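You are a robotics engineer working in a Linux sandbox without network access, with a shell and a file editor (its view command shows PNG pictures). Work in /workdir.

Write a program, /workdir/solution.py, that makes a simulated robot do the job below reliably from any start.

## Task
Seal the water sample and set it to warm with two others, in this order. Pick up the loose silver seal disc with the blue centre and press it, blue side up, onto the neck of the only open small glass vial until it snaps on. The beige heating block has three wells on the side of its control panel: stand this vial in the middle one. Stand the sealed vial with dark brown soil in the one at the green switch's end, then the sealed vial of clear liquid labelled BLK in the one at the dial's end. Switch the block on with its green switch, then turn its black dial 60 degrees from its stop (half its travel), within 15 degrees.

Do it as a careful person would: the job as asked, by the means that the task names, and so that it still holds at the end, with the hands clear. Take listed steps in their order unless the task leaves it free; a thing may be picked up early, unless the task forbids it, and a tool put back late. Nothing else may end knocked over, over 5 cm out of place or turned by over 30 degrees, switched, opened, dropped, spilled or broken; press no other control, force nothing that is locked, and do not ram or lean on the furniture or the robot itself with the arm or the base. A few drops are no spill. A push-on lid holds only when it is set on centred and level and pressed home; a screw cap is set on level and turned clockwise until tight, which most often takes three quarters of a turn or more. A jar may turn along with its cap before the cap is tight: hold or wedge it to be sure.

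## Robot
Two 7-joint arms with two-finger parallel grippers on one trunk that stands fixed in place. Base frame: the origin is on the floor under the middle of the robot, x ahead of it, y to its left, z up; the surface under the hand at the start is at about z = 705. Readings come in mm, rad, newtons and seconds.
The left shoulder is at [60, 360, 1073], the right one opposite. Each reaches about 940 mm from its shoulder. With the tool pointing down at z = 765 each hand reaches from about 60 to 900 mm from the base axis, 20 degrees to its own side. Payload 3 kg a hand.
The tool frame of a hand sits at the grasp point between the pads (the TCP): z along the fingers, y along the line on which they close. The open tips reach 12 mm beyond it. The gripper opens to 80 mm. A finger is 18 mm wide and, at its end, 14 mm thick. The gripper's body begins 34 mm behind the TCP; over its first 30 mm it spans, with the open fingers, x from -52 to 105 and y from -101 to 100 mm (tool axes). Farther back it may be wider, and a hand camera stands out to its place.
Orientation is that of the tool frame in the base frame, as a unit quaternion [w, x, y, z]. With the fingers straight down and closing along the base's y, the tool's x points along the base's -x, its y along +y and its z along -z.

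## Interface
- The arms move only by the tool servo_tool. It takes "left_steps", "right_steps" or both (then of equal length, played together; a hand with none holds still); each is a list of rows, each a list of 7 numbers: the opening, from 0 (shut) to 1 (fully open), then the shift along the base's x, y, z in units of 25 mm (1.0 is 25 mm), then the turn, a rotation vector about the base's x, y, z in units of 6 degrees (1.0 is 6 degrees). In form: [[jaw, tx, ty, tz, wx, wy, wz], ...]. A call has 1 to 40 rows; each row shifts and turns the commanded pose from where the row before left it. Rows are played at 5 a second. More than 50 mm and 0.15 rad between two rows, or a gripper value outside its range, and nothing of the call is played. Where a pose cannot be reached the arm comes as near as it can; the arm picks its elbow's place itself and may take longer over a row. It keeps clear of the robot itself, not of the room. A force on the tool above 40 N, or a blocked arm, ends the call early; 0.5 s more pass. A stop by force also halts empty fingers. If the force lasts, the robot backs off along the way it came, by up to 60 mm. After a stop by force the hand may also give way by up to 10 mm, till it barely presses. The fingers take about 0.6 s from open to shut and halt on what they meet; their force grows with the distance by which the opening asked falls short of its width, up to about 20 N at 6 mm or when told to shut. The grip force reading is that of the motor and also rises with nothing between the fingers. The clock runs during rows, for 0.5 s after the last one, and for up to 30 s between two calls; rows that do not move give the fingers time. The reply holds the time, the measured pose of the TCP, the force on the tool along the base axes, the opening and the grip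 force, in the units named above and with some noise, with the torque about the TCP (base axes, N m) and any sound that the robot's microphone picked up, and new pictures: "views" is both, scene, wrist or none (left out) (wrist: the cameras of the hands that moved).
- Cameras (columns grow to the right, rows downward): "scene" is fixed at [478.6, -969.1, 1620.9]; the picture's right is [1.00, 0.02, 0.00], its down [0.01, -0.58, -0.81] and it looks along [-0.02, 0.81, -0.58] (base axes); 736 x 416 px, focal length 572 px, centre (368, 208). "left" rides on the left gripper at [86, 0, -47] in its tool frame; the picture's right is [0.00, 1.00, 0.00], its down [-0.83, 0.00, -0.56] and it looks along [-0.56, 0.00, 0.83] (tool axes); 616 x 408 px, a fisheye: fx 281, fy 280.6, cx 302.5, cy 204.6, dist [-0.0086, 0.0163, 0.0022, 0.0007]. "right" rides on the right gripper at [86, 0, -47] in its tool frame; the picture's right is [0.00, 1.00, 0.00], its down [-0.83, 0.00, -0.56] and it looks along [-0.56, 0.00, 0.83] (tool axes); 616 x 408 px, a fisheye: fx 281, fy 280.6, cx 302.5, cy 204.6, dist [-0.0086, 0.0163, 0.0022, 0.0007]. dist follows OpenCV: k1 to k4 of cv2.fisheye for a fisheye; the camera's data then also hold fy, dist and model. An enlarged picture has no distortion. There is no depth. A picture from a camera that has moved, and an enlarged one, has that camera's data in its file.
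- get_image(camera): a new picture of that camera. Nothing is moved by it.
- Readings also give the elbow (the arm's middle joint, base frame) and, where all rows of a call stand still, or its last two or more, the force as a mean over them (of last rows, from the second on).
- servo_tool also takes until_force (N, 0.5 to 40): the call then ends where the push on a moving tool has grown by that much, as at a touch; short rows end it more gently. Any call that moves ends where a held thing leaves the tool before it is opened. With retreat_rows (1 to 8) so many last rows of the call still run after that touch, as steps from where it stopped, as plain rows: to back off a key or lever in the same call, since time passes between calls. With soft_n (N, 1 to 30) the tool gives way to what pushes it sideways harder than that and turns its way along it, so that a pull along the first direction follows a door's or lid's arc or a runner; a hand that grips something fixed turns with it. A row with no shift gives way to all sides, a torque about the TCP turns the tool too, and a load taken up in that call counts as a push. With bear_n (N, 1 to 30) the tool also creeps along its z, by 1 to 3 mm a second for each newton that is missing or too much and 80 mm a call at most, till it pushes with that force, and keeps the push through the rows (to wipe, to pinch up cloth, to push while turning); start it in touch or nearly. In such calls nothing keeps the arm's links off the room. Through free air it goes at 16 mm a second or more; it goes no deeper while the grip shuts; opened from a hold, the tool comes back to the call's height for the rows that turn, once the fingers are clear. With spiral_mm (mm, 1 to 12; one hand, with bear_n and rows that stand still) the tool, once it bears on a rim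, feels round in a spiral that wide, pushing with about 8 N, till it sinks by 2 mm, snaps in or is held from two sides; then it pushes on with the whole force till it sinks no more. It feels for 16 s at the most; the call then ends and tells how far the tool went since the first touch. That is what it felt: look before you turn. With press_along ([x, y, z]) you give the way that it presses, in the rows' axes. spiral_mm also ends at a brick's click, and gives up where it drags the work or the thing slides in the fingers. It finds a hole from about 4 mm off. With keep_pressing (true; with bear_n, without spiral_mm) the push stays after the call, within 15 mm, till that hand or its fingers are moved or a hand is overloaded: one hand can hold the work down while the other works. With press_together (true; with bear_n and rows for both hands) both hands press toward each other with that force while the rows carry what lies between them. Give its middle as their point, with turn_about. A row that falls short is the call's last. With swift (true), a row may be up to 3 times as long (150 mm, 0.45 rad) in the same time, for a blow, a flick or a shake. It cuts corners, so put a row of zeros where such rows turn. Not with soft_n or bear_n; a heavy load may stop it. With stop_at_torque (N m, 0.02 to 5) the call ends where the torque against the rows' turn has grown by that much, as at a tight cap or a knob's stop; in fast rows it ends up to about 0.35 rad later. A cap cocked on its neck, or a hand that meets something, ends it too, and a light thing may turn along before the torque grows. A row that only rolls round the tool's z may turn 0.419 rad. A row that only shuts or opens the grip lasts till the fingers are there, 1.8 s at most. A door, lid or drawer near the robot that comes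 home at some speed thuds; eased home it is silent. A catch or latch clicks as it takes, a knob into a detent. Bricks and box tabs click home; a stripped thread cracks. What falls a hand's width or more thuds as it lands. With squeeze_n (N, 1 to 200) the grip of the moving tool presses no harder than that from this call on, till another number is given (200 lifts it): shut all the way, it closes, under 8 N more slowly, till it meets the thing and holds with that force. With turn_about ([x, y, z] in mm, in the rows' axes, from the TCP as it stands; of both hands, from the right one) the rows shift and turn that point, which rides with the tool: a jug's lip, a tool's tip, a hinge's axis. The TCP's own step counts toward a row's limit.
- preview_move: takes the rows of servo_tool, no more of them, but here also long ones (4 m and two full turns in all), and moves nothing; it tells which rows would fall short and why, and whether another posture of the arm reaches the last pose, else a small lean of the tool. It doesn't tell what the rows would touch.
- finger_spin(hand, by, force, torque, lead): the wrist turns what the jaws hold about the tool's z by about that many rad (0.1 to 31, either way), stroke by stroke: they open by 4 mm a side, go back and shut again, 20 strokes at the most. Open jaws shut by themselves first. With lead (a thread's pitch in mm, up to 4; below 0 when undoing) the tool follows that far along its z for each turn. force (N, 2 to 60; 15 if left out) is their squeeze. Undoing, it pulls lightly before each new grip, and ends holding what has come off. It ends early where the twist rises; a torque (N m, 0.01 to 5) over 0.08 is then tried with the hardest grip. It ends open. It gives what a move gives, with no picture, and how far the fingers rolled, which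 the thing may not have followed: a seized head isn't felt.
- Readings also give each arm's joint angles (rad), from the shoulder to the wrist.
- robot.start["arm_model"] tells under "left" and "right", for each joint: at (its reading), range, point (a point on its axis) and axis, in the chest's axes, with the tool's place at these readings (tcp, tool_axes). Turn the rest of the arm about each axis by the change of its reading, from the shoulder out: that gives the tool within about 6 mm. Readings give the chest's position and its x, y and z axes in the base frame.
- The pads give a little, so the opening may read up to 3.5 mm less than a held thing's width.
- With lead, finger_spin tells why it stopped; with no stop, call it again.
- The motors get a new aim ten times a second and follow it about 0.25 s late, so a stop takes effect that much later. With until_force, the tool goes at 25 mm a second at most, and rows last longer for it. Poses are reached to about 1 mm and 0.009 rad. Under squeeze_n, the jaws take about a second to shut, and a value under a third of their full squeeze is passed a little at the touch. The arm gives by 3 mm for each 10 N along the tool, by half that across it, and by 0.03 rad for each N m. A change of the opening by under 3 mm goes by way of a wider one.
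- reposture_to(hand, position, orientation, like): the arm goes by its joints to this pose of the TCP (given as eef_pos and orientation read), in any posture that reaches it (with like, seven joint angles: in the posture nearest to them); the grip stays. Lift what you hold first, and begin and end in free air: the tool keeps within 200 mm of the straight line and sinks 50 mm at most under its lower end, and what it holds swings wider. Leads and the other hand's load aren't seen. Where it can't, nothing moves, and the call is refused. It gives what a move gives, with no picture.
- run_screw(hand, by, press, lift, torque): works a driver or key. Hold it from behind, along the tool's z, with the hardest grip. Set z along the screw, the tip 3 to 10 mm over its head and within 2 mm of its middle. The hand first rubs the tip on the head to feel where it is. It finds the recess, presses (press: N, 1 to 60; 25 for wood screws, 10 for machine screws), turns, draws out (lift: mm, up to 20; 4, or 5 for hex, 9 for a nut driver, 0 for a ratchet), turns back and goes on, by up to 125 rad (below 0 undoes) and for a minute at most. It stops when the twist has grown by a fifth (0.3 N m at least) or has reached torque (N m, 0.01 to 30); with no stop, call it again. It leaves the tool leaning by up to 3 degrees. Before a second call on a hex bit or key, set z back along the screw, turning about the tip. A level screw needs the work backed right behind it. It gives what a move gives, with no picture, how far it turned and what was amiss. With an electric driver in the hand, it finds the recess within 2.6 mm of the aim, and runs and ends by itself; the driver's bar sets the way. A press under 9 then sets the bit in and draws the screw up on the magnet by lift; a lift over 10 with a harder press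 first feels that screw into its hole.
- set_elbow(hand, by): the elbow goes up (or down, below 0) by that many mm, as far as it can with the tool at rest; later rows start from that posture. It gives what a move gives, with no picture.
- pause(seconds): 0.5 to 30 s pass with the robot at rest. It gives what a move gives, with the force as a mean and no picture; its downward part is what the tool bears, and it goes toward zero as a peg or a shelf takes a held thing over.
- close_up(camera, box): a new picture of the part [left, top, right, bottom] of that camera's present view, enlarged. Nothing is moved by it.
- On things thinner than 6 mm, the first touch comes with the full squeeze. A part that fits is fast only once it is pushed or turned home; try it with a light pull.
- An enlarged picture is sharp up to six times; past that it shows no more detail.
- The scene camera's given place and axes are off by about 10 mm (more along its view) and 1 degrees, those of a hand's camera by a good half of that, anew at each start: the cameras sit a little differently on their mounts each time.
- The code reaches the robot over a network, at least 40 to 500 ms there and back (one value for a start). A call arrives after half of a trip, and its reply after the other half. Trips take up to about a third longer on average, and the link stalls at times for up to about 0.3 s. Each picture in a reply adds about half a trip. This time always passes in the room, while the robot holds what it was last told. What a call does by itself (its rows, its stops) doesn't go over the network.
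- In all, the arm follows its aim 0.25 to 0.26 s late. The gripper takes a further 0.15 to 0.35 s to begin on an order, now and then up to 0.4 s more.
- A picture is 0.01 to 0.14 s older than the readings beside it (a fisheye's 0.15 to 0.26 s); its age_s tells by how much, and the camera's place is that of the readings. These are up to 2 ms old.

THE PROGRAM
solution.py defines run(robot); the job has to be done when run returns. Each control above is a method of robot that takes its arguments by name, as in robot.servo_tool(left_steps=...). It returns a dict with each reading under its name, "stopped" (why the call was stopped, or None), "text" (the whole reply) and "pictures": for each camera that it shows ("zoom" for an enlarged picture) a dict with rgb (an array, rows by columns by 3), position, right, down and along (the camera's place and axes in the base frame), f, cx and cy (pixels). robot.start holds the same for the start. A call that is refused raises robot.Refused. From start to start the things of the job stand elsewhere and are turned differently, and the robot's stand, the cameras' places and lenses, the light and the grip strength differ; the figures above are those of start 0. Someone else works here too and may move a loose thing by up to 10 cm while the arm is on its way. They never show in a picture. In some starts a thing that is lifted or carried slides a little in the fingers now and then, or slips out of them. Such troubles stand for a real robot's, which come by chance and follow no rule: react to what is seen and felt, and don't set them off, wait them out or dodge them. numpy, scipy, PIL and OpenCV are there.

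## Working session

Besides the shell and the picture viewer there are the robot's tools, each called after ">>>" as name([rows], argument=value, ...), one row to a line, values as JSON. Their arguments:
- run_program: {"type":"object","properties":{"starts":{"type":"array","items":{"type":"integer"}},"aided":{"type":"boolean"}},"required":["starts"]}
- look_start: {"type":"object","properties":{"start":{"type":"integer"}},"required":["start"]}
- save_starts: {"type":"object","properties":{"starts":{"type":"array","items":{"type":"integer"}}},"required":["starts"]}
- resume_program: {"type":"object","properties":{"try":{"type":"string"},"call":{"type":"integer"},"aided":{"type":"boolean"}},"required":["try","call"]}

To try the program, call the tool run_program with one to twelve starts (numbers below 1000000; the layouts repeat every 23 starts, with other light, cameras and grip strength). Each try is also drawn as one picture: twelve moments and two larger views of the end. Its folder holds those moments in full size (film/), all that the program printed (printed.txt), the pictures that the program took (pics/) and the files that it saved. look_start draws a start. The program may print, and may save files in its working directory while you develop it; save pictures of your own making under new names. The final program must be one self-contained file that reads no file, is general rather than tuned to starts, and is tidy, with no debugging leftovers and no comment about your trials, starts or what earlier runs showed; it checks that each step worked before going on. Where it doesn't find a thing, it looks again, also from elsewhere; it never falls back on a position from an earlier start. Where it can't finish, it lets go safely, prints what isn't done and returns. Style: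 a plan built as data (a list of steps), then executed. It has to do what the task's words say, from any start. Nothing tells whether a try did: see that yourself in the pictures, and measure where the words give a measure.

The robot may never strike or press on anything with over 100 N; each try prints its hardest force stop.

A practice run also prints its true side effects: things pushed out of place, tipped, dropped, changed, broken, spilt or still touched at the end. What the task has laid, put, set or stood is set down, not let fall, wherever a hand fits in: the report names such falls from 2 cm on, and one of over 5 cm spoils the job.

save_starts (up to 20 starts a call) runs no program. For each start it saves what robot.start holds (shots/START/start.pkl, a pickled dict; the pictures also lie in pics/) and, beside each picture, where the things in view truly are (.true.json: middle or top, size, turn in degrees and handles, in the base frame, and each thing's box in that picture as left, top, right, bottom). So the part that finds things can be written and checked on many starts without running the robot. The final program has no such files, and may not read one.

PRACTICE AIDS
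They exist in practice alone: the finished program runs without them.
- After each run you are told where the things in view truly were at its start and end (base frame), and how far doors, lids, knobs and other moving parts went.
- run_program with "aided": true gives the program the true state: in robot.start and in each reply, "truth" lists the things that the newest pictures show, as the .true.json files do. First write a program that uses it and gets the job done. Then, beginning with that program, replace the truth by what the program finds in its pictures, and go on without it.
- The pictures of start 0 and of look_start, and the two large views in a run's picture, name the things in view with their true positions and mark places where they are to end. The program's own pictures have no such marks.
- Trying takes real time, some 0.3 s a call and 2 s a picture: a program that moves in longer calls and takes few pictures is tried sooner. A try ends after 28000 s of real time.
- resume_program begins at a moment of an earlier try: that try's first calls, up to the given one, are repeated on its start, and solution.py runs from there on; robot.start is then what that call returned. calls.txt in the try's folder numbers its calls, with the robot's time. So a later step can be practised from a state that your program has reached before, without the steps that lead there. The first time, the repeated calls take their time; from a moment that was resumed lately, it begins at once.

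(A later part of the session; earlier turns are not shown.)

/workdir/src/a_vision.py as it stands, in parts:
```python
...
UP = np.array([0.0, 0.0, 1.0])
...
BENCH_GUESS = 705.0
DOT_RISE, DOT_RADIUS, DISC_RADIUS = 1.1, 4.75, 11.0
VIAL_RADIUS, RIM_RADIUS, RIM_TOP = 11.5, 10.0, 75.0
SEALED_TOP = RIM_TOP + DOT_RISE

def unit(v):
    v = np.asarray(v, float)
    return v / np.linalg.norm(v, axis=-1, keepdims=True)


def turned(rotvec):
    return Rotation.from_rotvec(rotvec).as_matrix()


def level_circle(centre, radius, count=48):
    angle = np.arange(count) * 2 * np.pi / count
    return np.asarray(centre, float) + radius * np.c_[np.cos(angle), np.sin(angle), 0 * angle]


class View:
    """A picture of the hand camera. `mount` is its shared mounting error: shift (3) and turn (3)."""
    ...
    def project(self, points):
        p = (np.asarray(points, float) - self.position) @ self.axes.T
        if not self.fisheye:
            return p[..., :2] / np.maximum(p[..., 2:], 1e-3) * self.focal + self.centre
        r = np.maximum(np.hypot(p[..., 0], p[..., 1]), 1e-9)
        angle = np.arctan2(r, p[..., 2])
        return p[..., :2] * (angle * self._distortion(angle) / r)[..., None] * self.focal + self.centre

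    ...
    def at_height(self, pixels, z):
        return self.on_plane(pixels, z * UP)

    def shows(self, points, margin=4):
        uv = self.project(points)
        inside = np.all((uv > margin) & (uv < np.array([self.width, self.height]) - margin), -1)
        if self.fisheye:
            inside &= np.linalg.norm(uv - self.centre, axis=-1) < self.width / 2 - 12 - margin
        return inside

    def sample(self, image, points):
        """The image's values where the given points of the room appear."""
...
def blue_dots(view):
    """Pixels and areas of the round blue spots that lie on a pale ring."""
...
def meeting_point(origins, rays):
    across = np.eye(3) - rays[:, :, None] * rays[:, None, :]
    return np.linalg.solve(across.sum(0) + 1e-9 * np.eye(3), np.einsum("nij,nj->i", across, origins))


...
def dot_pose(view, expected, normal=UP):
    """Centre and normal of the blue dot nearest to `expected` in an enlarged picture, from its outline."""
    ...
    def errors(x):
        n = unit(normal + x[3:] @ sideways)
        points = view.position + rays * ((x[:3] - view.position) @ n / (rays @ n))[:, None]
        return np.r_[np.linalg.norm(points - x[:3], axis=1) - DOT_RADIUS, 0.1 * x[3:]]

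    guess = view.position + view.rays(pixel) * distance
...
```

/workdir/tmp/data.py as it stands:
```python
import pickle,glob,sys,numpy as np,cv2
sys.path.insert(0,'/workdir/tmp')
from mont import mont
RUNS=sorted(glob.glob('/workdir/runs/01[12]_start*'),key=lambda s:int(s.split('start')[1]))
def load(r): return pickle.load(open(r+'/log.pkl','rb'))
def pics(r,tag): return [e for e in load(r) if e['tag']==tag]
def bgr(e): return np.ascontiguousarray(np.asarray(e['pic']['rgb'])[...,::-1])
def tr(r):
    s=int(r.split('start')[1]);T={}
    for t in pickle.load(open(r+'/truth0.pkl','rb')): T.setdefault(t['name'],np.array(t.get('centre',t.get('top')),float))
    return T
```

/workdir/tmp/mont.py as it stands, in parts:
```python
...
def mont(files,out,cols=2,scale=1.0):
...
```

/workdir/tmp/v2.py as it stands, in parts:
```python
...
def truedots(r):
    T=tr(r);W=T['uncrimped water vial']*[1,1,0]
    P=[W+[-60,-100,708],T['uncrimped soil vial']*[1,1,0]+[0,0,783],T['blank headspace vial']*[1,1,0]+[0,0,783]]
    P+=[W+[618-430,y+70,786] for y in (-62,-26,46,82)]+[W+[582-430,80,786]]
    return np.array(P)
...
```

View /workdir/tmp/a.png

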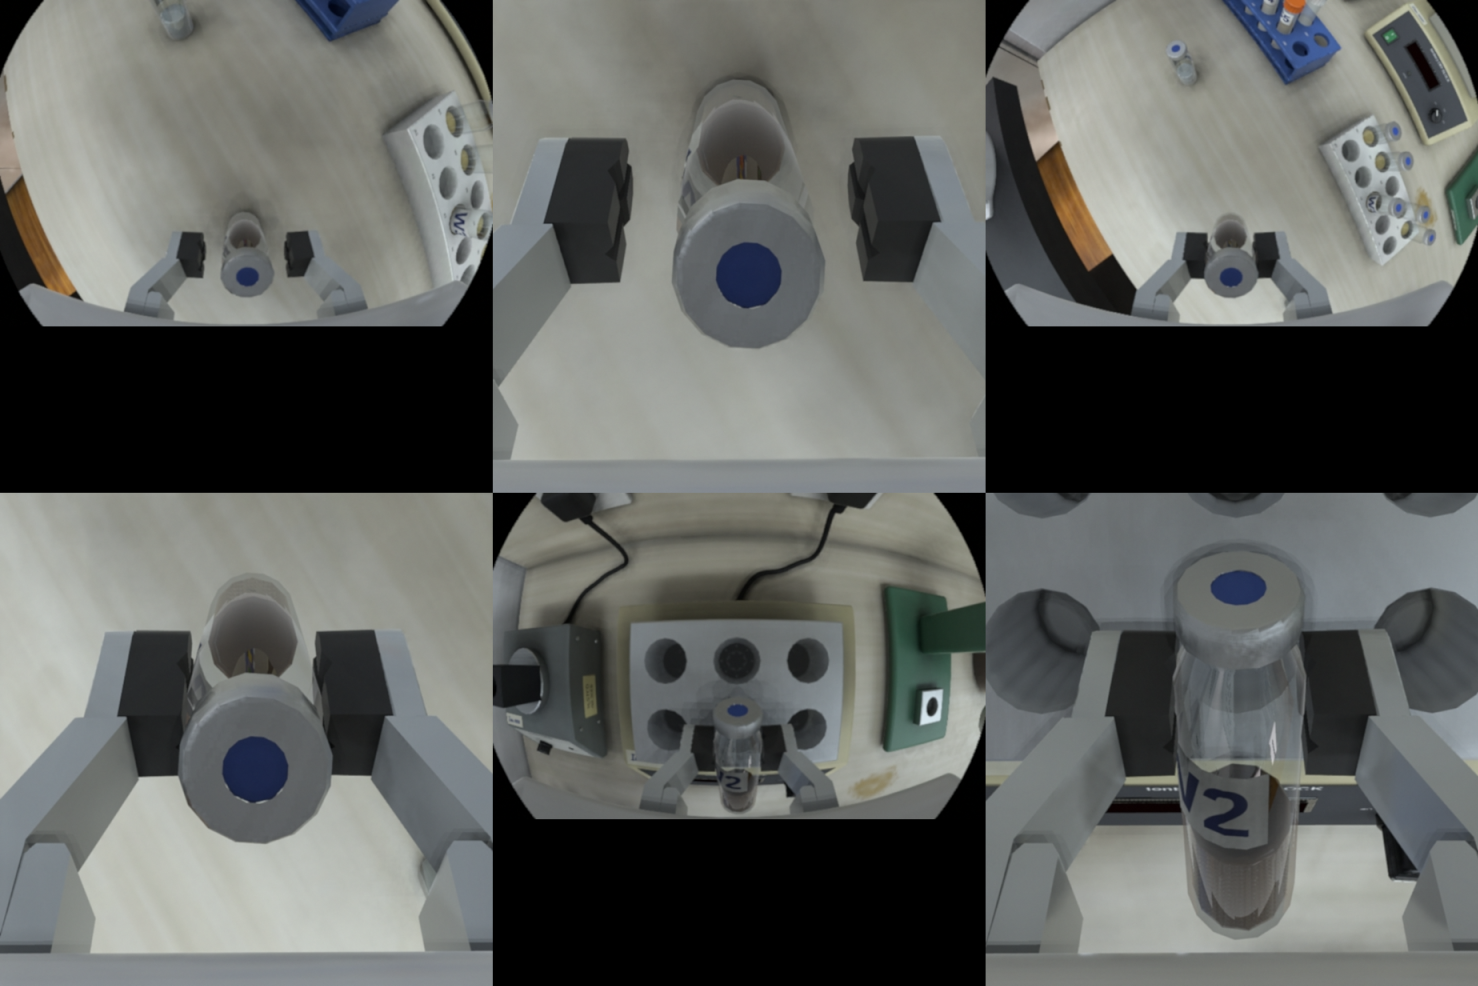

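```bash
cd /workdir/tmp && cat > v4.py <<'E'
from v2 import *
M=pickle.load(open('M.pkl','rb'))
out=[]
for r in RUNS[:4]:
    m=M[r];W=tr(r)['uncrimped water vial']*[1,1,0]+[0,0,780]
    for tag in ['vial_far','vial_top','vial_side']:
        z=View(pics(r,tag+'_zoom')[0]['pic'],m,View(pics(r,tag)[0]['pic'],m).white)
        g=np.arange(-20,20,0.1);X,Y=np.meshgrid(g,g);P=W+np.stack([X,Y,0*X],-1)
        I=np.log(z.grey+0.03);I=I-cv2.GaussianBlur(I,(0,0),12)
        s=z.sample(I,P);im=cv2.cvtColor(np.clip(128+s*900,0,255).astype(np.uint8),cv2.COLOR_GRAY2BGR)
        for a in range(0,360,30): cv2.circle(im,(int(200+100*np.cos(np.radians(a))),int(200+100*np.sin(np.radians(a)))),1,(0,0,255),-1)
        out.append(im)
mont([out[i*3+j] for j in range(3) for i in range(4)],'a.png',4,1)
E
python3 v4.py
```

```text
(no output)
```

View /workdir/tmp/a.png

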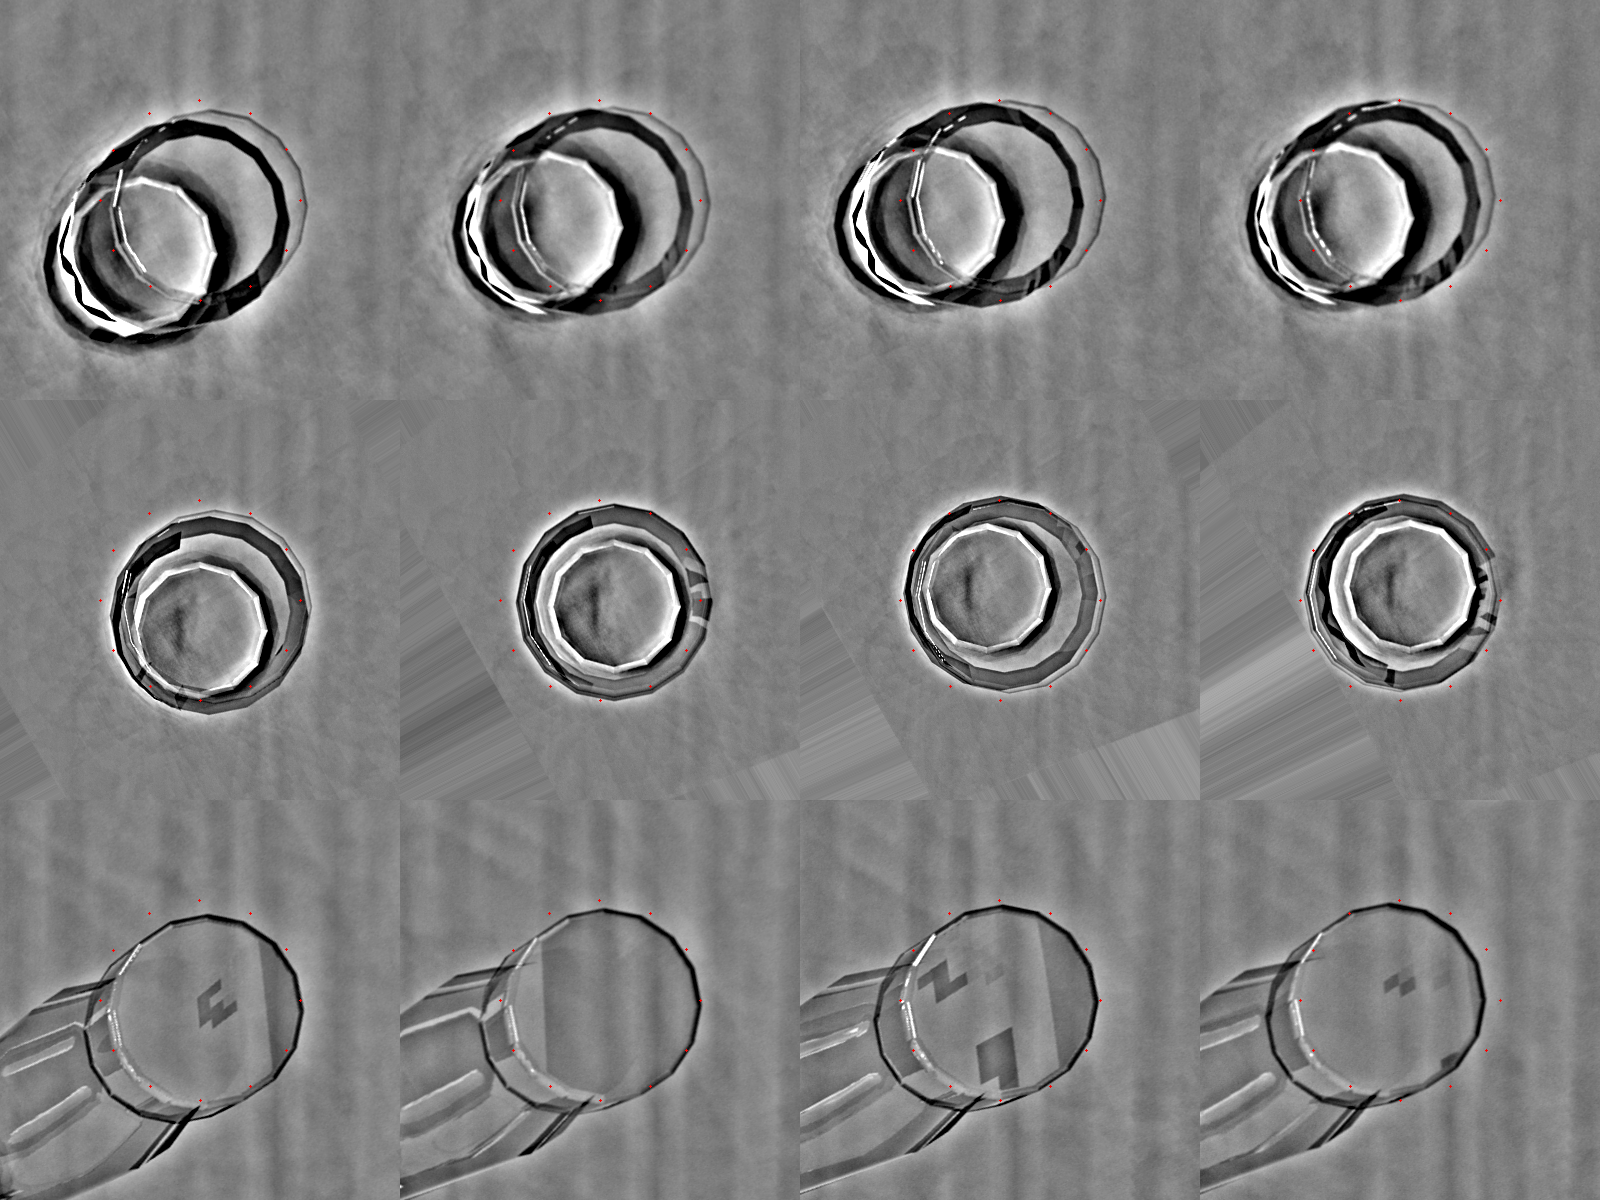

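```bash
cd /workdir/src && python3 - <<'E'
s=open('a_vision.py').read()
s=s.replace("""DOT_RISE, DOT_RADIUS, DISC_RADIUS = 1.1, 4.75, 11.0
VIAL_RADIUS, RIM_RADIUS, RIM_TOP = 11.5, 10.0, 75.0
SEALED_TOP = RIM_TOP + DOT_RISE""","""DOT_RISE, DOT_RADIUS, DOT_RECESS = 1.1, 4.45, 0.15
VIAL_RADIUS, RIM_RADIUS, RIM_TOP, LIP_HEIGHT = 11.5, 9.85, 75.0, 2.0
SEALED_TOP = RIM_TOP + DOT_RISE
BLOCK_TOP, WELL_DEPTH, WELL_RADIUS, WELL_PITCH = 122.0, 36.0, 13.0, 42.0

# Places on the heating block, from the mouth of the middle front well: x to the rear, y to the switch's end.
WELLS = np.array([[x, y, 0.0] for x in (0, WELL_PITCH) for y in (0, WELL_PITCH, -WELL_PITCH)])
SWITCH, DIAL, DISPLAY = np.array([[-89.0, 72, -79], [-83, -60, -80], [-73, 12, -68]])
PANEL_IN, PANEL_UP = np.array([[0.766, 0, -0.643], [0.643, 0, 0.766]])""")
s=s.replace("""        points = view.position + rays * ((x[:3] - view.position) @ n / (rays @ n))[:, None]
        return np.r_[np.linalg.norm(points - x[:3], axis=1) - DOT_RADIUS, 0.1 * x[3:]]
""","""        spans = [np.linalg.norm(view.position - c + rays * ((c - view.position) @ n / (rays @ n))[:, None], axis=1)
                 for c in (x[:3], x[:3] - DOT_RECESS * n)]
        return np.r_[np.maximum(*spans) - DOT_RADIUS, 0.1 * x[3:]]
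""")
s+='''

def level_grid(centre, half_size, step):
    along = np.arange(-half_size, half_size + step / 2, step)
    x, y = np.meshgrid(along, along, indexing="ij")
    return np.asarray(centre, float) + np.stack([x, y, 0 * x], -1)


def blurred(image, width):
    return cv2.GaussianBlur(image, (0, 0), width)


def trace_circles(view, centres, radius, span, response):
    """Rays through the points near level circles where `response` of the radial profile peaks."""
    spokes = level_circle(np.zeros(3), 1.0, len(centres))
    offsets = np.arange(-span - 0.8, span + 0.8, 0.05)
    points = centres[:, None] + spokes[:, None] * (radius + offsets)[:, None]
    strength = response(view.sample(np.log(view.grey + 0.03), points))[:, 16:-16]
    best = points[np.arange(len(spokes)), 16 + np.argmax(strength, axis=1)]
    clear = (strength.max(1) > 0.012) & view.shows(best)
    return unit(best - view.position), clear


def across(profiles, width):
    return cv2.GaussianBlur(profiles, (0, 1), width / 0.05)


def dark_line(profiles):
    return across(profiles, 0.6) - across(profiles, 0.12)


def dark_inside(profiles):
    smooth = across(profiles, 0.12)
    return np.roll(smooth, -6, 1) - np.roll(smooth, 6, 1)


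def radial_errors(origin, rays, centres, radius):
    points = origin + rays * ((centres[:, 2] - origin[2]) / rays[:, 2])[:, None]
    return np.linalg.norm(points - centres, axis=1) - radius


def lip_drops(view, rim):
    """The outline of a vial's lip is its top edge on the far side and its lower edge on the near side."""
    near = level_circle(np.zeros(3), 1.0, 64) @ (view.position - rim) > 0
    return np.outer(near, -LIP_HEIGHT * UP)


def find_rim(view, guess, reach):
    """The top of an open vial within `reach` of `guess`, at that height, in a slanted enlarged picture."""
    step = 0.2
    grid = level_grid(guess, reach + RIM_RADIUS + 5, step)
    flat = view.sample(blurred(np.log(view.grey + 0.03), 0.8), grid)
    line = blurred(np.clip(blurred(flat, 0.7 / step) - flat, -0.02, 0.04) * view.shows(grid), 0.25 / step)
    outline = level_circle(guess, RIM_RADIUS, 64) + lip_drops(view, guess)
    outline = np.rint((view.at_height(view.project(outline), guess[2]) - guess)[:, :2] / step).astype(int)
    edge = np.abs(outline).max()
    size = len(grid) - 2 * edge
    score = np.mean([line[edge + i:edge + i + size, edge + j:edge + j + size] for i, j in outline], axis=0)
    i, j = np.unravel_index(np.argmax(score), score.shape)
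    return refine_rim([view], grid[edge + i, edge + j], 0.3)


def refine_rim(views, rim, height_doubt):
    """Fit the lip's outline in all the views. None if too little of it is there."""
    height = rim[2]
    for span in (1.6, 0.7):
        traces = []
        for view in views:
            drops = lip_drops(view, rim)
            rays, clear = trace_circles(view, rim + drops, RIM_RADIUS, span, dark_line)
            traces.append((view.position, rays[clear], drops[clear]))

        def errors(x):
            misses = [radial_errors(origin, rays, x + drops, RIM_RADIUS) for origin, rays, drops in traces]
            return np.r_[np.concatenate(misses), 0.1 * (x[2] - height) / height_doubt]

        fit = least_squares(errors, rim, loss="cauchy", f_scale=0.2)
        rim = fit.x
    return rim if np.sum(np.abs(fit.fun) < 0.25) > 0.62 * 64 * len(views) else None


def glass_places(views, centre, half_size, bench):
    """Likely places of small vials with clear liquid, best first: a bluish, busy column on a plain bench."""
    grid = level_grid([centre[0], centre[1], bench], half_size, 3.0)
    column = grid[:, :, None] + np.outer([6.0, 16, 26, 36, 48], UP)
    total, count = np.zeros(grid.shape[:2]), np.zeros(grid.shape[:2])
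    for view in views:
        tint = np.clip(blurred(view.rgb[..., 2] - view.rgb[..., 0], 1.0) / (blurred(view.grey, 1.0) + 0.08), -0.1, 0.12)
        light = np.log(blurred(view.grey, 1.0) + 0.05)
        busy = np.minimum(np.abs(light - blurred(light, 3.0)), 0.06)
        cue = blurred((tint + 2 * busy).astype(np.float32), 2.0)
        inside = view.sample(cue, column)
        sight = unit(grid - view.position)
        side = 27 * unit(np.cross(sight, UP) + 1e-9)[:, :, None]
        beside = np.maximum(view.sample(cue, column + side).mean(2), view.sample(cue, column - side).mean(2))
        seen = view.shows(column).all(2) & (sight[..., 2] < -0.55) & (view.sample(view.grey, column).mean(2) > 0.4)
        total += seen * ((inside.mean(2) + inside.min(2)) / 2 - beside)
        count += seen
    score = blurred((total / (count + 1)).astype(np.float32), 0.8)
    peaks = (score == cv2.dilate(score, np.ones((13, 13)))) & (score > 0.012)
    order = np.argsort(-score[peaks])
    return list(grid[peaks][order]), score[peaks][order]


def content_colour(views, place, bench):
    """Lightness and redness of the lower part of a standing vial, relative to the bench."""
    column = np.array([place[0], place[1], bench]) + np.outer(np.arange(4.0, 16, 2), UP)
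    slanted = [view for view in views if view.shows(column).all() and unit(view.position - column[0])[2] < 0.94]
    colours = [view.sample(view.rgb, column).mean(0) for view in slanted]
    if not colours:
        return None
    red, green, blue = np.median(colours, axis=0)
    return (red + green + blue) / 3, (red - blue) / (red + blue)


def rotation_z(angle):
    return turned(angle * UP)


def find_wells(view, bench):
    """The middle front well's mouth and the block's heading, from the pattern of six dark wells."""
    step = 1.5
    grid = level_grid([*view.at_height(view.centre, bench + BLOCK_TOP)[:2], bench + BLOCK_TOP], 300, step)
    flat = view.sample(np.log(view.grey + 0.05), grid)
    patch = level_grid(np.zeros(3), 72, step)
    middle = WELLS.mean(0)
    best = (0.0, None, 0.0)
    for heading in np.radians(np.arange(-60, 61, 3)):
        local = patch @ rotation_z(heading) + middle
        gap = np.linalg.norm(local[:, :, None] - WELLS, axis=-1).min(2)
        plate = ((np.abs(local[..., 0] - middle[0]) < 41) & (np.abs(local[..., 1]) < 62)).astype(np.float32)
        pattern = (gap > WELL_RADIUS - 1).astype(np.float32)
        score = cv2.matchTemplate(flat, pattern, cv2.TM_CCOEFF_NORMED, mask=plate)
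        score = np.where(np.isfinite(score) & (score <= 1), score, 0)
        i, j = np.unravel_index(np.argmax(score), score.shape)
        if score[i, j] > best[0]:
            half = len(patch) // 2
            best = (score[i, j], grid[i + half, j + half] - rotation_z(heading) @ middle, heading)
    return best[1:] if best[0] > 0.5 else None


def refine_wells(views, mouth, heading, wells=WELLS, spans=(3.0, 1.5, 0.7), shift_only=False):
    """Fit the wells' edges in enlarged pictures. None if too little of them is there."""
    x = start = np.r_[mouth, heading]
    firmness = np.array([0, 0, 5.0, 1000]) if shift_only else np.array([0, 0, 0.05, 0])
    for span in spans:
        traces = []
        for view in views:
            for well in wells:
                centres = np.tile(x[:3] + rotation_z(x[3]) @ well, (40, 1))
                rays, clear = trace_circles(view, centres, WELL_RADIUS, span, dark_inside)
                traces.append((view.position, rays[clear], well))

        def errors(y):
            misses = [radial_errors(origin, rays, (y[:3] + rotation_z(y[3]) @ well)[None], WELL_RADIUS)
                      for origin, rays, well in traces]
            return np.r_[np.concatenate(misses), firmness * (y - start)]

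        fit = least_squares(errors, x, loss="cauchy", f_scale=span / 4, x_scale=[1, 1, 1, 0.02])
        x = fit.x
    return (x[:3], x[3]) if np.sum(np.abs(fit.fun) < 0.3) > 0.4 * 40 * len(traces) else None


def panel_patch(view, centre, heading, half_size, step=0.25):
    """Colours round a point in the panel's slope, with their offsets to the right and up the panel."""
    right, up = level_grid(np.zeros(3), half_size, step)[..., :2].transpose(2, 0, 1)
    turn = rotation_z(heading)
    points = centre + right[..., None] * (turn @ [0, -1, 0]) + up[..., None] * (turn @ PANEL_UP)
    return view.sample(view.rgb, points), right, up, points


def green_spot(view, centre, heading):
    colours, _, _, points = panel_patch(view, centre, heading, 22, 0.5)
    green = colours[..., 1] > 1.35 * np.maximum(colours[..., 0], colours[..., 2]) + 0.04
    return points[green].mean(0) if 60 < green.sum() * 0.25 < 500 else None


def display_lit(view, centre, heading):
    colours = panel_patch(view, centre, heading, 24, 0.5)[0]
    red = (colours[..., 0] > 0.5) & (colours[..., 0] > 1.8 * colours[..., 1:].max(2))
    return red.sum() * 0.25 > 12


def pointer_angle(view, dial, heading):
    """The angle of the white mark on the dial, clockwise from straight up (rad)."""
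    face = dial - 19 * rotation_z(heading) @ PANEL_IN
    colours, right, up, _ = panel_patch(view, face, heading, 13)
    white = colours.min(2) * (np.hypot(right, up) < 12.5)
    count, labels, stats, _ = cv2.connectedComponentsWithStats((white > max(0.4, 0.65 * white.max())).astype(np.uint8))
    if count < 2:
        return None
    mark = labels == 1 + np.argmax(stats[1:, cv2.CC_STAT_AREA])
    points = np.c_[right[mark], up[mark]]
    if len(points) < 30:
        return None
    spread, directions = np.linalg.eigh(np.cov(points.T))
    direction = directions[:, 1] * np.sign(directions[:, 1] @ points.mean(0))
    return float(np.arctan2(*direction)) if spread[1] > 4 * spread[0] else None
'''
open('a_vision.py','w').write(s)
E
cd ../tmp && cat > v5.py <<'E'
from v2 import *
import time,a_vision as A
M=pickle.load(open('M.pkl','rb'))
def zv(r,tag,m,base=None): return View(pics(r,tag)[0]['pic'],m,View(pics(r,base or tag[:-5])[0]['pic'],m).white)
for r in RUNS:
    m=M[r];T=tr(r);W=T['uncrimped water vial']*[1,1,0]+[0,0,780];t0=time.time()
    V=[View(e['pic'],m) for e in pics(r,'survey')]
    c,n=dot_pose(zv(r,'disc_zoom',m),W+[-60,-100,-74])
    print(r[-7:],'disc',c-W-[-60,-100,-74],np.degrees(n[:2]))
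    g,sc=glass_places(V,[430,30],330,705);print('   glass',[(np.round(p-W)[:2].tolist(),round(float(s),3)) for p,s in zip(g[:5],sc)],'blk',(T['blank headspace vial']-W)[:2])
    s,f=zv(r,'vial_side_zoom',m),zv(r,'vial_far_zoom',m)
    a=find_rim(s,W+[5,-4,0],15);b=find_rim(f,W+[5,-4,0],15)
    print('   rim',a-W if a is not None else a,b-W if b is not None else b,refine_rim([s,f],a,3)-W, 'none:',find_rim(s,W+[-35,20,0],12))
    print('   colour',[np.round(content_colour(V,p,705),2) for p in truedots(r)[1:]])
    B=T['middle front block well']+[0,0,36]
    w=find_wells(View(pics(r,'block_far')[0]['pic'],m),705);w2=refine_wells([zv(r,'block_zoom',m)],*w)
    mo,h=w2;P=View(pics(r,'panel')[0]['pic'],m)
    print('   wells',w[0]-B,np.degrees(w[1]).round(1),mo-B,np.degrees(h).round(2),'green',green_spot(P,mo+SWITCH,h)-mo-SWITCH,display_lit(P,mo+DISPLAY,h),np.degrees(pointer_angle(zv(r,'dial',m,'panel'),mo+DIAL,h) or 9).round(1),'%.1fs'%(time.time()-t0))
E
python3 v5.py
```

```text
_start1 disc [ 1.6   0.25 -0.54] [ 0.5  -0.55]
   glass [([-3.0, 1.0], 0.111), ([99.0, 226.0], 0.108), ([-9.0, 166.0], 0.072), ([-57.0, -89.0], 0.065), ([147.0, 397.0], 0.058)] blk [100. 228.]Traceback (most recent call last):
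  File "/workdir/tmp/v5.py", line 13, in <module>
    print('   rim',a-W if a is not None else a,b-W if b is not None else b,refine_rim([s,f],a,3)-W, 'none:',find_rim(s,W+[-35,20,0],12))
                                                                           ~~~~~~~~~~^^^^^^^^^^^
  File "/workdir/src/a_vision.py", line 296, in refine_rim
    height = rim[2]
             ~~~^^^
TypeError: 'NoneType' object is not subscriptable
```

```bash
cd /workdir/tmp && cat > v6.py <<'E'
from v2 import *
import time,a_vision as A
M=pickle.load(open('M.pkl','rb'))
def zv(r,tag,m,base=None): return View(pics(r,tag)[0]['pic'],m,View(pics(r,base or tag[:-5])[0]['pic'],m).white)
old=A.refine_rim
def rr(views,rim,h):
    print('coarse',rim-W);v=views[0]
    d=lip_drops(v,rim);rays,clear=trace_circles(v,rim+d,RIM_RADIUS,1.6,dark_line)
    print(clear.sum(),radial_errors(v.position,rays,rim+d,RIM_RADIUS).round(1))
    return old(views,rim,h)
A.refine_rim=rr
for r in RUNS[:3]:
    m=M[r];T=tr(r);W=T['uncrimped water vial']*[1,1,0]+[0,0,780]
    print(find_rim(zv(r,'vial_side_zoom',m),W+[5,-4,0],15))
E
python3 v6.py
```

```text
coarse [-0.05  1.35  0.  ]
64 [ 0.2  0.1  0.   0.1  0.1 -0.  -0.1 -0.1 -0.2 -0.3 -0.3 -0.3 -0.2 -0.1 -0.1 -0.8  0.2  0.2  0.1  0.1  0.3  0.3  0.3  0.3  0.5  0.4  0.3  0.4  0.4  0.3  0.2  0.2  0.2
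 -0.3 -0.2  1.3 -0.2 -0.9 -1.3 -0.3 -0.4 -0.5 -0.5 -0.6 -0.5 -0.3 -0.4 -0.4 -0.2 -0.1 -0.2 -0.1  0.   0.1  0.   0.1  0.2  0.2  0.1  0.2  0.3  0.2  0.1  0.2]
None
coarse [-0.25  0.95  0.  ]
64 [ 0.2  0.1  0.   0.  -0.1 -0.2 -0.2 -0.2 -0.4 -0.5 -0.5 -0.5 -0.5 -0.4 -0.9 -1.4 -0.9 -0.1  0.4 -0.4 -0.3  0.2  0.1  0.2  0.3  0.4  0.3  0.4  0.5  0.4  0.3  0.4 -0.7
  0.2 -0.  -0.2 -0.4  0.7 -0.6 -1.1 -0.9 -0.3 -0.4 -0.3 -0.2 -0.1 -0.2 -0.1  0.   0.1  0.   0.1  0.3  0.2  0.2  0.3  0.4  0.3  0.3  0.3  0.3  0.2  0.1  0.2]
None
coarse [-0.65  0.55  0.  ]
64 [ 0.3  0.2  0.1  0.1  0.1 -0.1 -0.2 -0.1 -0.3 -0.4 -0.4 -0.4 -0.4 -0.3 -0.4 -1.3 -1.1 -0.1  1.3 -0.1 -0.2  0.2  0.2  0.3  0.4  0.4  0.4  0.4  0.5  0.4  0.3  0.4  0.2
  0.1  0.   0.  -0.4 -0.1 -0.7 -1.2 -1.2 -0.9 -0.7 -1.1 -0.4 -0.2 -0.3 -0.2 -0.1  0.1  0.   0.1  0.3  0.2  0.2  0.3  0.4  0.3  0.3  0.3  0.4  0.3  0.3  0.3]
None
```

```bash
cd /workdir/src && sed -i 's/11.5, 9.85, 75.0, 2.0/11.5, 9.55, 75.0, 3.1/' a_vision.py && cd ../tmp && cat > v6.py <<'E'
from v2 import *
import time,a_vision as A
M=pickle.load(open('M.pkl','rb'))
def zv(r,tag,m,base=None): return View(pics(r,tag)[0]['pic'],m,View(pics(r,base or tag[:-5])[0]['pic'],m).white)
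for r in RUNS:
    m=M[r];T=tr(r);W=T['uncrimped water vial']*[1,1,0]+[0,0,780]
    c,n=dot_pose(zv(r,'disc_zoom',m),W+[-60,-100,-74]);D=c-W-[-60,-100,-73.9]
    v=zv(r,'vial_side_zoom',m);rim=find_rim(v,W+[5,-4,D[2]],15)
    d=lip_drops(v,rim);rays,clear=trace_circles(v,rim+d,RIM_RADIUS,0.8,dark_line)
    f=least_squares(lambda x:radial_errors(v.position,rays,np.r_[x[:2],rim[2]]+d*x[3],x[2]),np.r_[rim[:2],9.5,1],loss='cauchy',f_scale=.2)
    vf=zv(r,'vial_far_zoom',m);b=find_rim(vf,W+[5,-4,D[2]],15)
    print(r[-7:],'disc',D,'rim-disc',rim-W-D,'R %.2f lip %.2f'%(f.x[2],f.x[3]*LIP_HEIGHT),(np.abs(f.fun)<.25).sum(),'far',None if b is None else b-W-D)
E
python3 v6.py; sed -i 's/refine_rim(\[s,f\],a,3)-W,//' v5.py; python3 v5.py | grep -v disc
```

```text
_start1 disc [ 1.6   0.25 -0.64] rim-disc [-1.42  1.14  0.88] R 9.43 lip 3.62 56 far None
_start3 disc [ 1.6  -0.02 -0.37] rim-disc [-1.9   0.9   0.83] R 9.41 lip 3.71 56 far None
_start4 disc [ 1.3  -0.49 -0.53] rim-disc [-1.84  0.95  0.89] R 9.35 lip 3.80 58 far [-4.69  1.31  5.87]
_start7 disc [ 0.08 -0.74 -1.14] rim-disc [-1.44  0.81  1.09] R 9.39 lip 3.75 58 far None
_start9 disc [ 1.18  0.4  -0.56] rim-disc [-1.42  1.27  0.84] R 9.35 lip 3.84 57 far None
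start13 disc [1.61 0.48 0.38] rim-disc [-1.46  1.05  0.91] R 9.35 lip 3.82 59 far None
start15 disc [-0.64 -1.14  0.78] rim-disc [-1.54  0.75  0.88] R 9.36 lip 3.78 58 far None
start18 disc [ 2.45 -0.96 -1.19] rim-disc [-1.85  0.98  0.93] R 9.38 lip 3.73 58 far [-4.11  1.67  4.92]
   glass [([-3.0, 1.0], 0.111), ([99.0, 226.0], 0.108), ([-9.0, 166.0], 0.072), ([-57.0, -89.0], 0.065), ([147.0, 397.0], 0.058)] blk [100. 228.]
   rim [0.17 1.4  0.25] None none: None
   colour [array([0.46, 0.06], dtype=float32), array([ 0.74, -0.04], dtype=float32), array([ 0.74, -0.01], dtype=float32), array([ 0.65, -0.03], dtype=float32), array([ 0.68, -0.03], dtype=float32), array([ 0.84, -0.04], dtype=float32), array([ 0.56, -0.06], dtype=float32)]
   wells [-1.89 -0.8   0.  ] 0.0 [-0.41 -0.3  -0.4 ] 0.0 green [ 2.2  -1.83  2.63] False 91.4 2.1s
   glass [([-1.0, -1.0], 0.121), ([44.0, 299.0], 0.105), ([-4.0, 170.0], 0.092), ([140.0, 374.0], 0.081), ([-55.0, -97.0], 0.064)] blk [ 45. 297.]
   rim [-0.33  0.88  0.5 ] None none: None
   colour [array([ 0.67, -0.02], dtype=float32), array([ 0.76, -0.06], dtype=float32), array([ 0.66, -0.01], dtype=float32), array([0.56, 0.01], dtype=float32), array([ 0.68, -0.07], dtype=float32), array([ 0.78, -0.03], dtype=float32), array([ 0.74, -0.03], dtype=float32)]
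   wells [ 0.27 -2.66  0.  ] 0.0 [ 0.63 -1.14 -0.16] -0.07 green [ 2.06 -1.21  2.46] False -59.8 1.9s
   glass [([-44.0, 285.0], 0.124), ([-5.0, 0.0], 0.08), ([-227.0, 180.0], 0.067), ([-2.0, 159.0], 0.06), ([136.0, -174.0], 0.058)] blk [-50. 288.]
   rim [-0.53  0.45  0.35] None none: None
   colour [array([ 0.66, -0.04], dtype=float32), array([ 0.79, -0.05], dtype=float32), array([ 0.89, -0.02], dtype=float32), array([ 0.88, -0.03], dtype=float32), array([ 0.87, -0.03], dtype=float32), array([ 1.02, -0.04], dtype=float32), array([ 0.89, -0.03], dtype=float32)]
   wells [-2.68 -1.17  0.  ] 0.0 [-0.22 -1.31 -0.26] -0.03 green [ 2.11 -1.19  2.52] False -59.9 1.8s
   glass [([-6.0, -2.0], 0.119), ([-114.0, 211.0], 0.098), ([-9.0, 166.0], 0.076), ([-57.0, -92.0], 0.064), ([-177.0, 139.0], 0.055)] blk [-109.  219.]
   rim [-1.4   0.09 -0.  ] None none: None
   colour [array([0.48, 0.05], dtype=float32), array([ 0.51, -0.05], dtype=float32), array([ 0.71, -0.01], dtype=float32), array([ 0.63, -0.06], dtype=float32), array([ 0.7 , -0.02], dtype=float32), array([ 0.8 , -0.03], dtype=float32), array([ 0.55, -0.05], dtype=float32)]
   wells [-2.9  -0.47  0.  ] 0.0 [-1.02 -1.06 -0.59] -0.07 green [ 2.49 -1.36  2.97] False -60.0 1.7s
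   glass [([-3.0, 0.0], 0.112), ([-39.0, 204.0], 0.098), ([-183.0, 189.0], 0.058), ([135.0, -171.0], 0.054), ([-6.0, 168.0], 0.051)] blk [-36. 205.]
   rim [-0.22  1.66  0.26] None none: None
   colour [array([0.53, 0.01], dtype=float32), array([ 0.78, -0.05], dtype=float32), array([ 0.69, -0.01], dtype=float32), array([ 0.75, -0.02], dtype=float32), array([ 0.62, -0.01], dtype=float32), array([ 0.75, -0.02], dtype=float32), array([ 0.73, -0.02], dtype=float32)]
   wells [-0.31  0.51  0.  ] 0.0 [ 1.22 -0.42 -0.4 ] -0.01 green [ 2.   -1.14  2.38] False -60.1 1.7s
   glass [([-14.0, 346.0], 0.103), ([-5.0, 1.0], 0.091), ([-5.0, 169.0], 0.077), ([-59.0, -89.0], 0.061), ([109.0, 430.0], 0.059)] blk [-17. 344.]
   rim [0.2  1.49 1.23] None none: None
   colour [array([0.51, 0.04], dtype=float32), array([ 0.77, -0.07], dtype=float32), array([ 0.91, -0.02], dtype=float32), array([ 0.89, -0.02], dtype=float32), array([ 0.98, -0.04], dtype=float32), array([ 1.03, -0.04], dtype=float32), array([ 0.89, -0.03], dtype=float32)]
   wells [-2.21 -1.64  0.  ] 0.0 [-0.65 -0.25  0.19] -0.19 green [ 2.17 -1.5   2.59] False -59.8 1.7s
   glass [([-5.0, 381.0], 0.104), ([-5.0, 0.0], 0.084), ([-5.0, 159.0], 0.067), ([136.0, -174.0], 0.056), ([-254.0, 261.0], 0.053)] blk [ -2. 385.]
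   rim [-2.22 -0.38  1.69] None none: None
   colour [array([ 0.68, -0.02], dtype=float32), array([ 0.66, -0.04], dtype=float32), array([ 0.9 , -0.05], dtype=float32), array([ 0.83, -0.02], dtype=float32), array([ 0.82, -0.02], dtype=float32), array([ 1.05, -0.04], dtype=float32), array([ 0.83, -0.02], dtype=float32)]
   wells [-2.05  0.48  0.  ] 0.0 [-0.94  0.09  1.24] -0.02 green [ 2.17 -1.12  2.58] False 91.8 1.8s
   glass [([-5.0, -2.0], 0.09), ([73.0, 253.0], 0.082), ([-5.0, 166.0], 0.081), ([-59.0, -92.0], 0.066), ([-218.0, 208.0], 0.055)] blk [ 73. 259.]
   rim [ 0.5   0.09 -0.13] [-1.66  0.7   3.71] none: None
   colour [array([ 0.61, -0.03], dtype=float32), array([ 0.69, -0.04], dtype=float32), array([ 0.84, -0.02], dtype=float32), array([ 0.83, -0.02], dtype=float32), array([ 0.95, -0.04], dtype=float32), array([ 0.98, -0.04], dtype=float32), array([ 0.8 , -0.03], dtype=float32)]
   wells [-1.88 -1.54  0.  ] 0.0 [ 0.43 -1.55 -1.09] -0.06 green [ 2.07 -1.23  2.47] False -59.8 1.7s
```

```bash
cd /workdir/src && sed -i 's/11.5, 9.55, 75.0, 3.1/11.5, 9.38, 75.0, 3.75/' a_vision.py && cd ../tmp && cat > v7.py <<'E'
from v2 import *
M=pickle.load(open('M.pkl','rb'))
def zv(r,tag,m,base=None): return View(pics(r,tag)[0]['pic'],m,View(pics(r,base or tag[:-5])[0]['pic'],m).white)
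rows=[]
for r in RUNS:
    m=M[r];T=tr(r);W=T['uncrimped water vial']*[1,1,0]+[0,0,780];D0=W+[-60,-100,-73.9]
    z=zv(r,'disc_zoom',m);c,n=dot_pose(z,D0)
    O=[z.position];Rr=[unit(c-z.position)]
    for tag in ['vial_far','vial_top','vial_side','end']:
        v=View(pics(r,tag)[0]['pic'],m);uv=min([p for p,a in blue_dots(v)],key=lambda p:np.linalg.norm(p-v.project(D0)))
        O.append(v.position);Rr.append(v.rays(uv))
    D=meeting_point(np.array(O),np.array(Rr))
    rim=find_rim(zv(r,'vial_side_zoom',m),W+[5,-4,D[2]-D0[2]],15)
    print(r[-7:],'tri',D-D0,'pose',c-D0,'radius %.3f'%(DOT_RADIUS*np.linalg.norm(D-z.position)/np.linalg.norm(c-z.position)),'rim-tri',rim-W-(D-D0))
    row=[]
    for P in truedots(r)[1:3]:
      for e in pics(r,'survey'):
        v=View(e['pic'],m);b=P*[1,1,0]+[0,0,705];side=unit(np.cross(b-v.position,UP))
        s,h=np.meshgrid(np.arange(-20,20,.5),np.arange(90,-20,-.8))
        row.append(np.clip(v.sample(v.rgb,b+s[...,None]*side+h[...,None]*UP)*190,0,255).astype(np.uint8)[...,::-1])
    rows.append(np.hstack(row))
mont(rows,'a.png',2,1)
E
python3 v7.py
```

```text
_start1 tri [ 0.82  0.52 -0.23] pose [ 1.6   0.25 -0.64] radius 4.426 rim-tri [-0.5   0.76  0.54]
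_start3 tri [0.91 0.14 0.02] pose [ 1.6  -0.02 -0.37] radius 4.428 rim-tri [-1.05  0.64  0.52]
_start4 tri [ 0.63 -0.41 -0.09] pose [ 1.3  -0.49 -0.53] radius 4.427 rim-tri [-0.76  0.67  0.29]
_start7 tri [-0.43 -0.56 -0.67] pose [ 0.08 -0.74 -1.14] radius 4.428 rim-tri [-0.74  0.52  0.66]
_start9 tri [ 1.22  0.44 -0.97] pose [ 1.18  0.4  -0.56] radius 4.460 rim-tri [-1.15  1.01  1.15]
start13 tri [0.7  0.91 0.36] pose [1.61 0.48 0.38] radius 4.431 rim-tri [-0.22  0.44  0.82]
start15 tri [-0.94 -0.93  0.64] pose [-0.64 -1.14  0.78] radius 4.447 rim-tri [-0.91  0.37  0.93]
start18 tri [ 1.49 -0.78 -0.76] pose [ 2.45 -0.96 -1.19] radius 4.423 rim-tri [-0.65  0.67  0.5 ]
```

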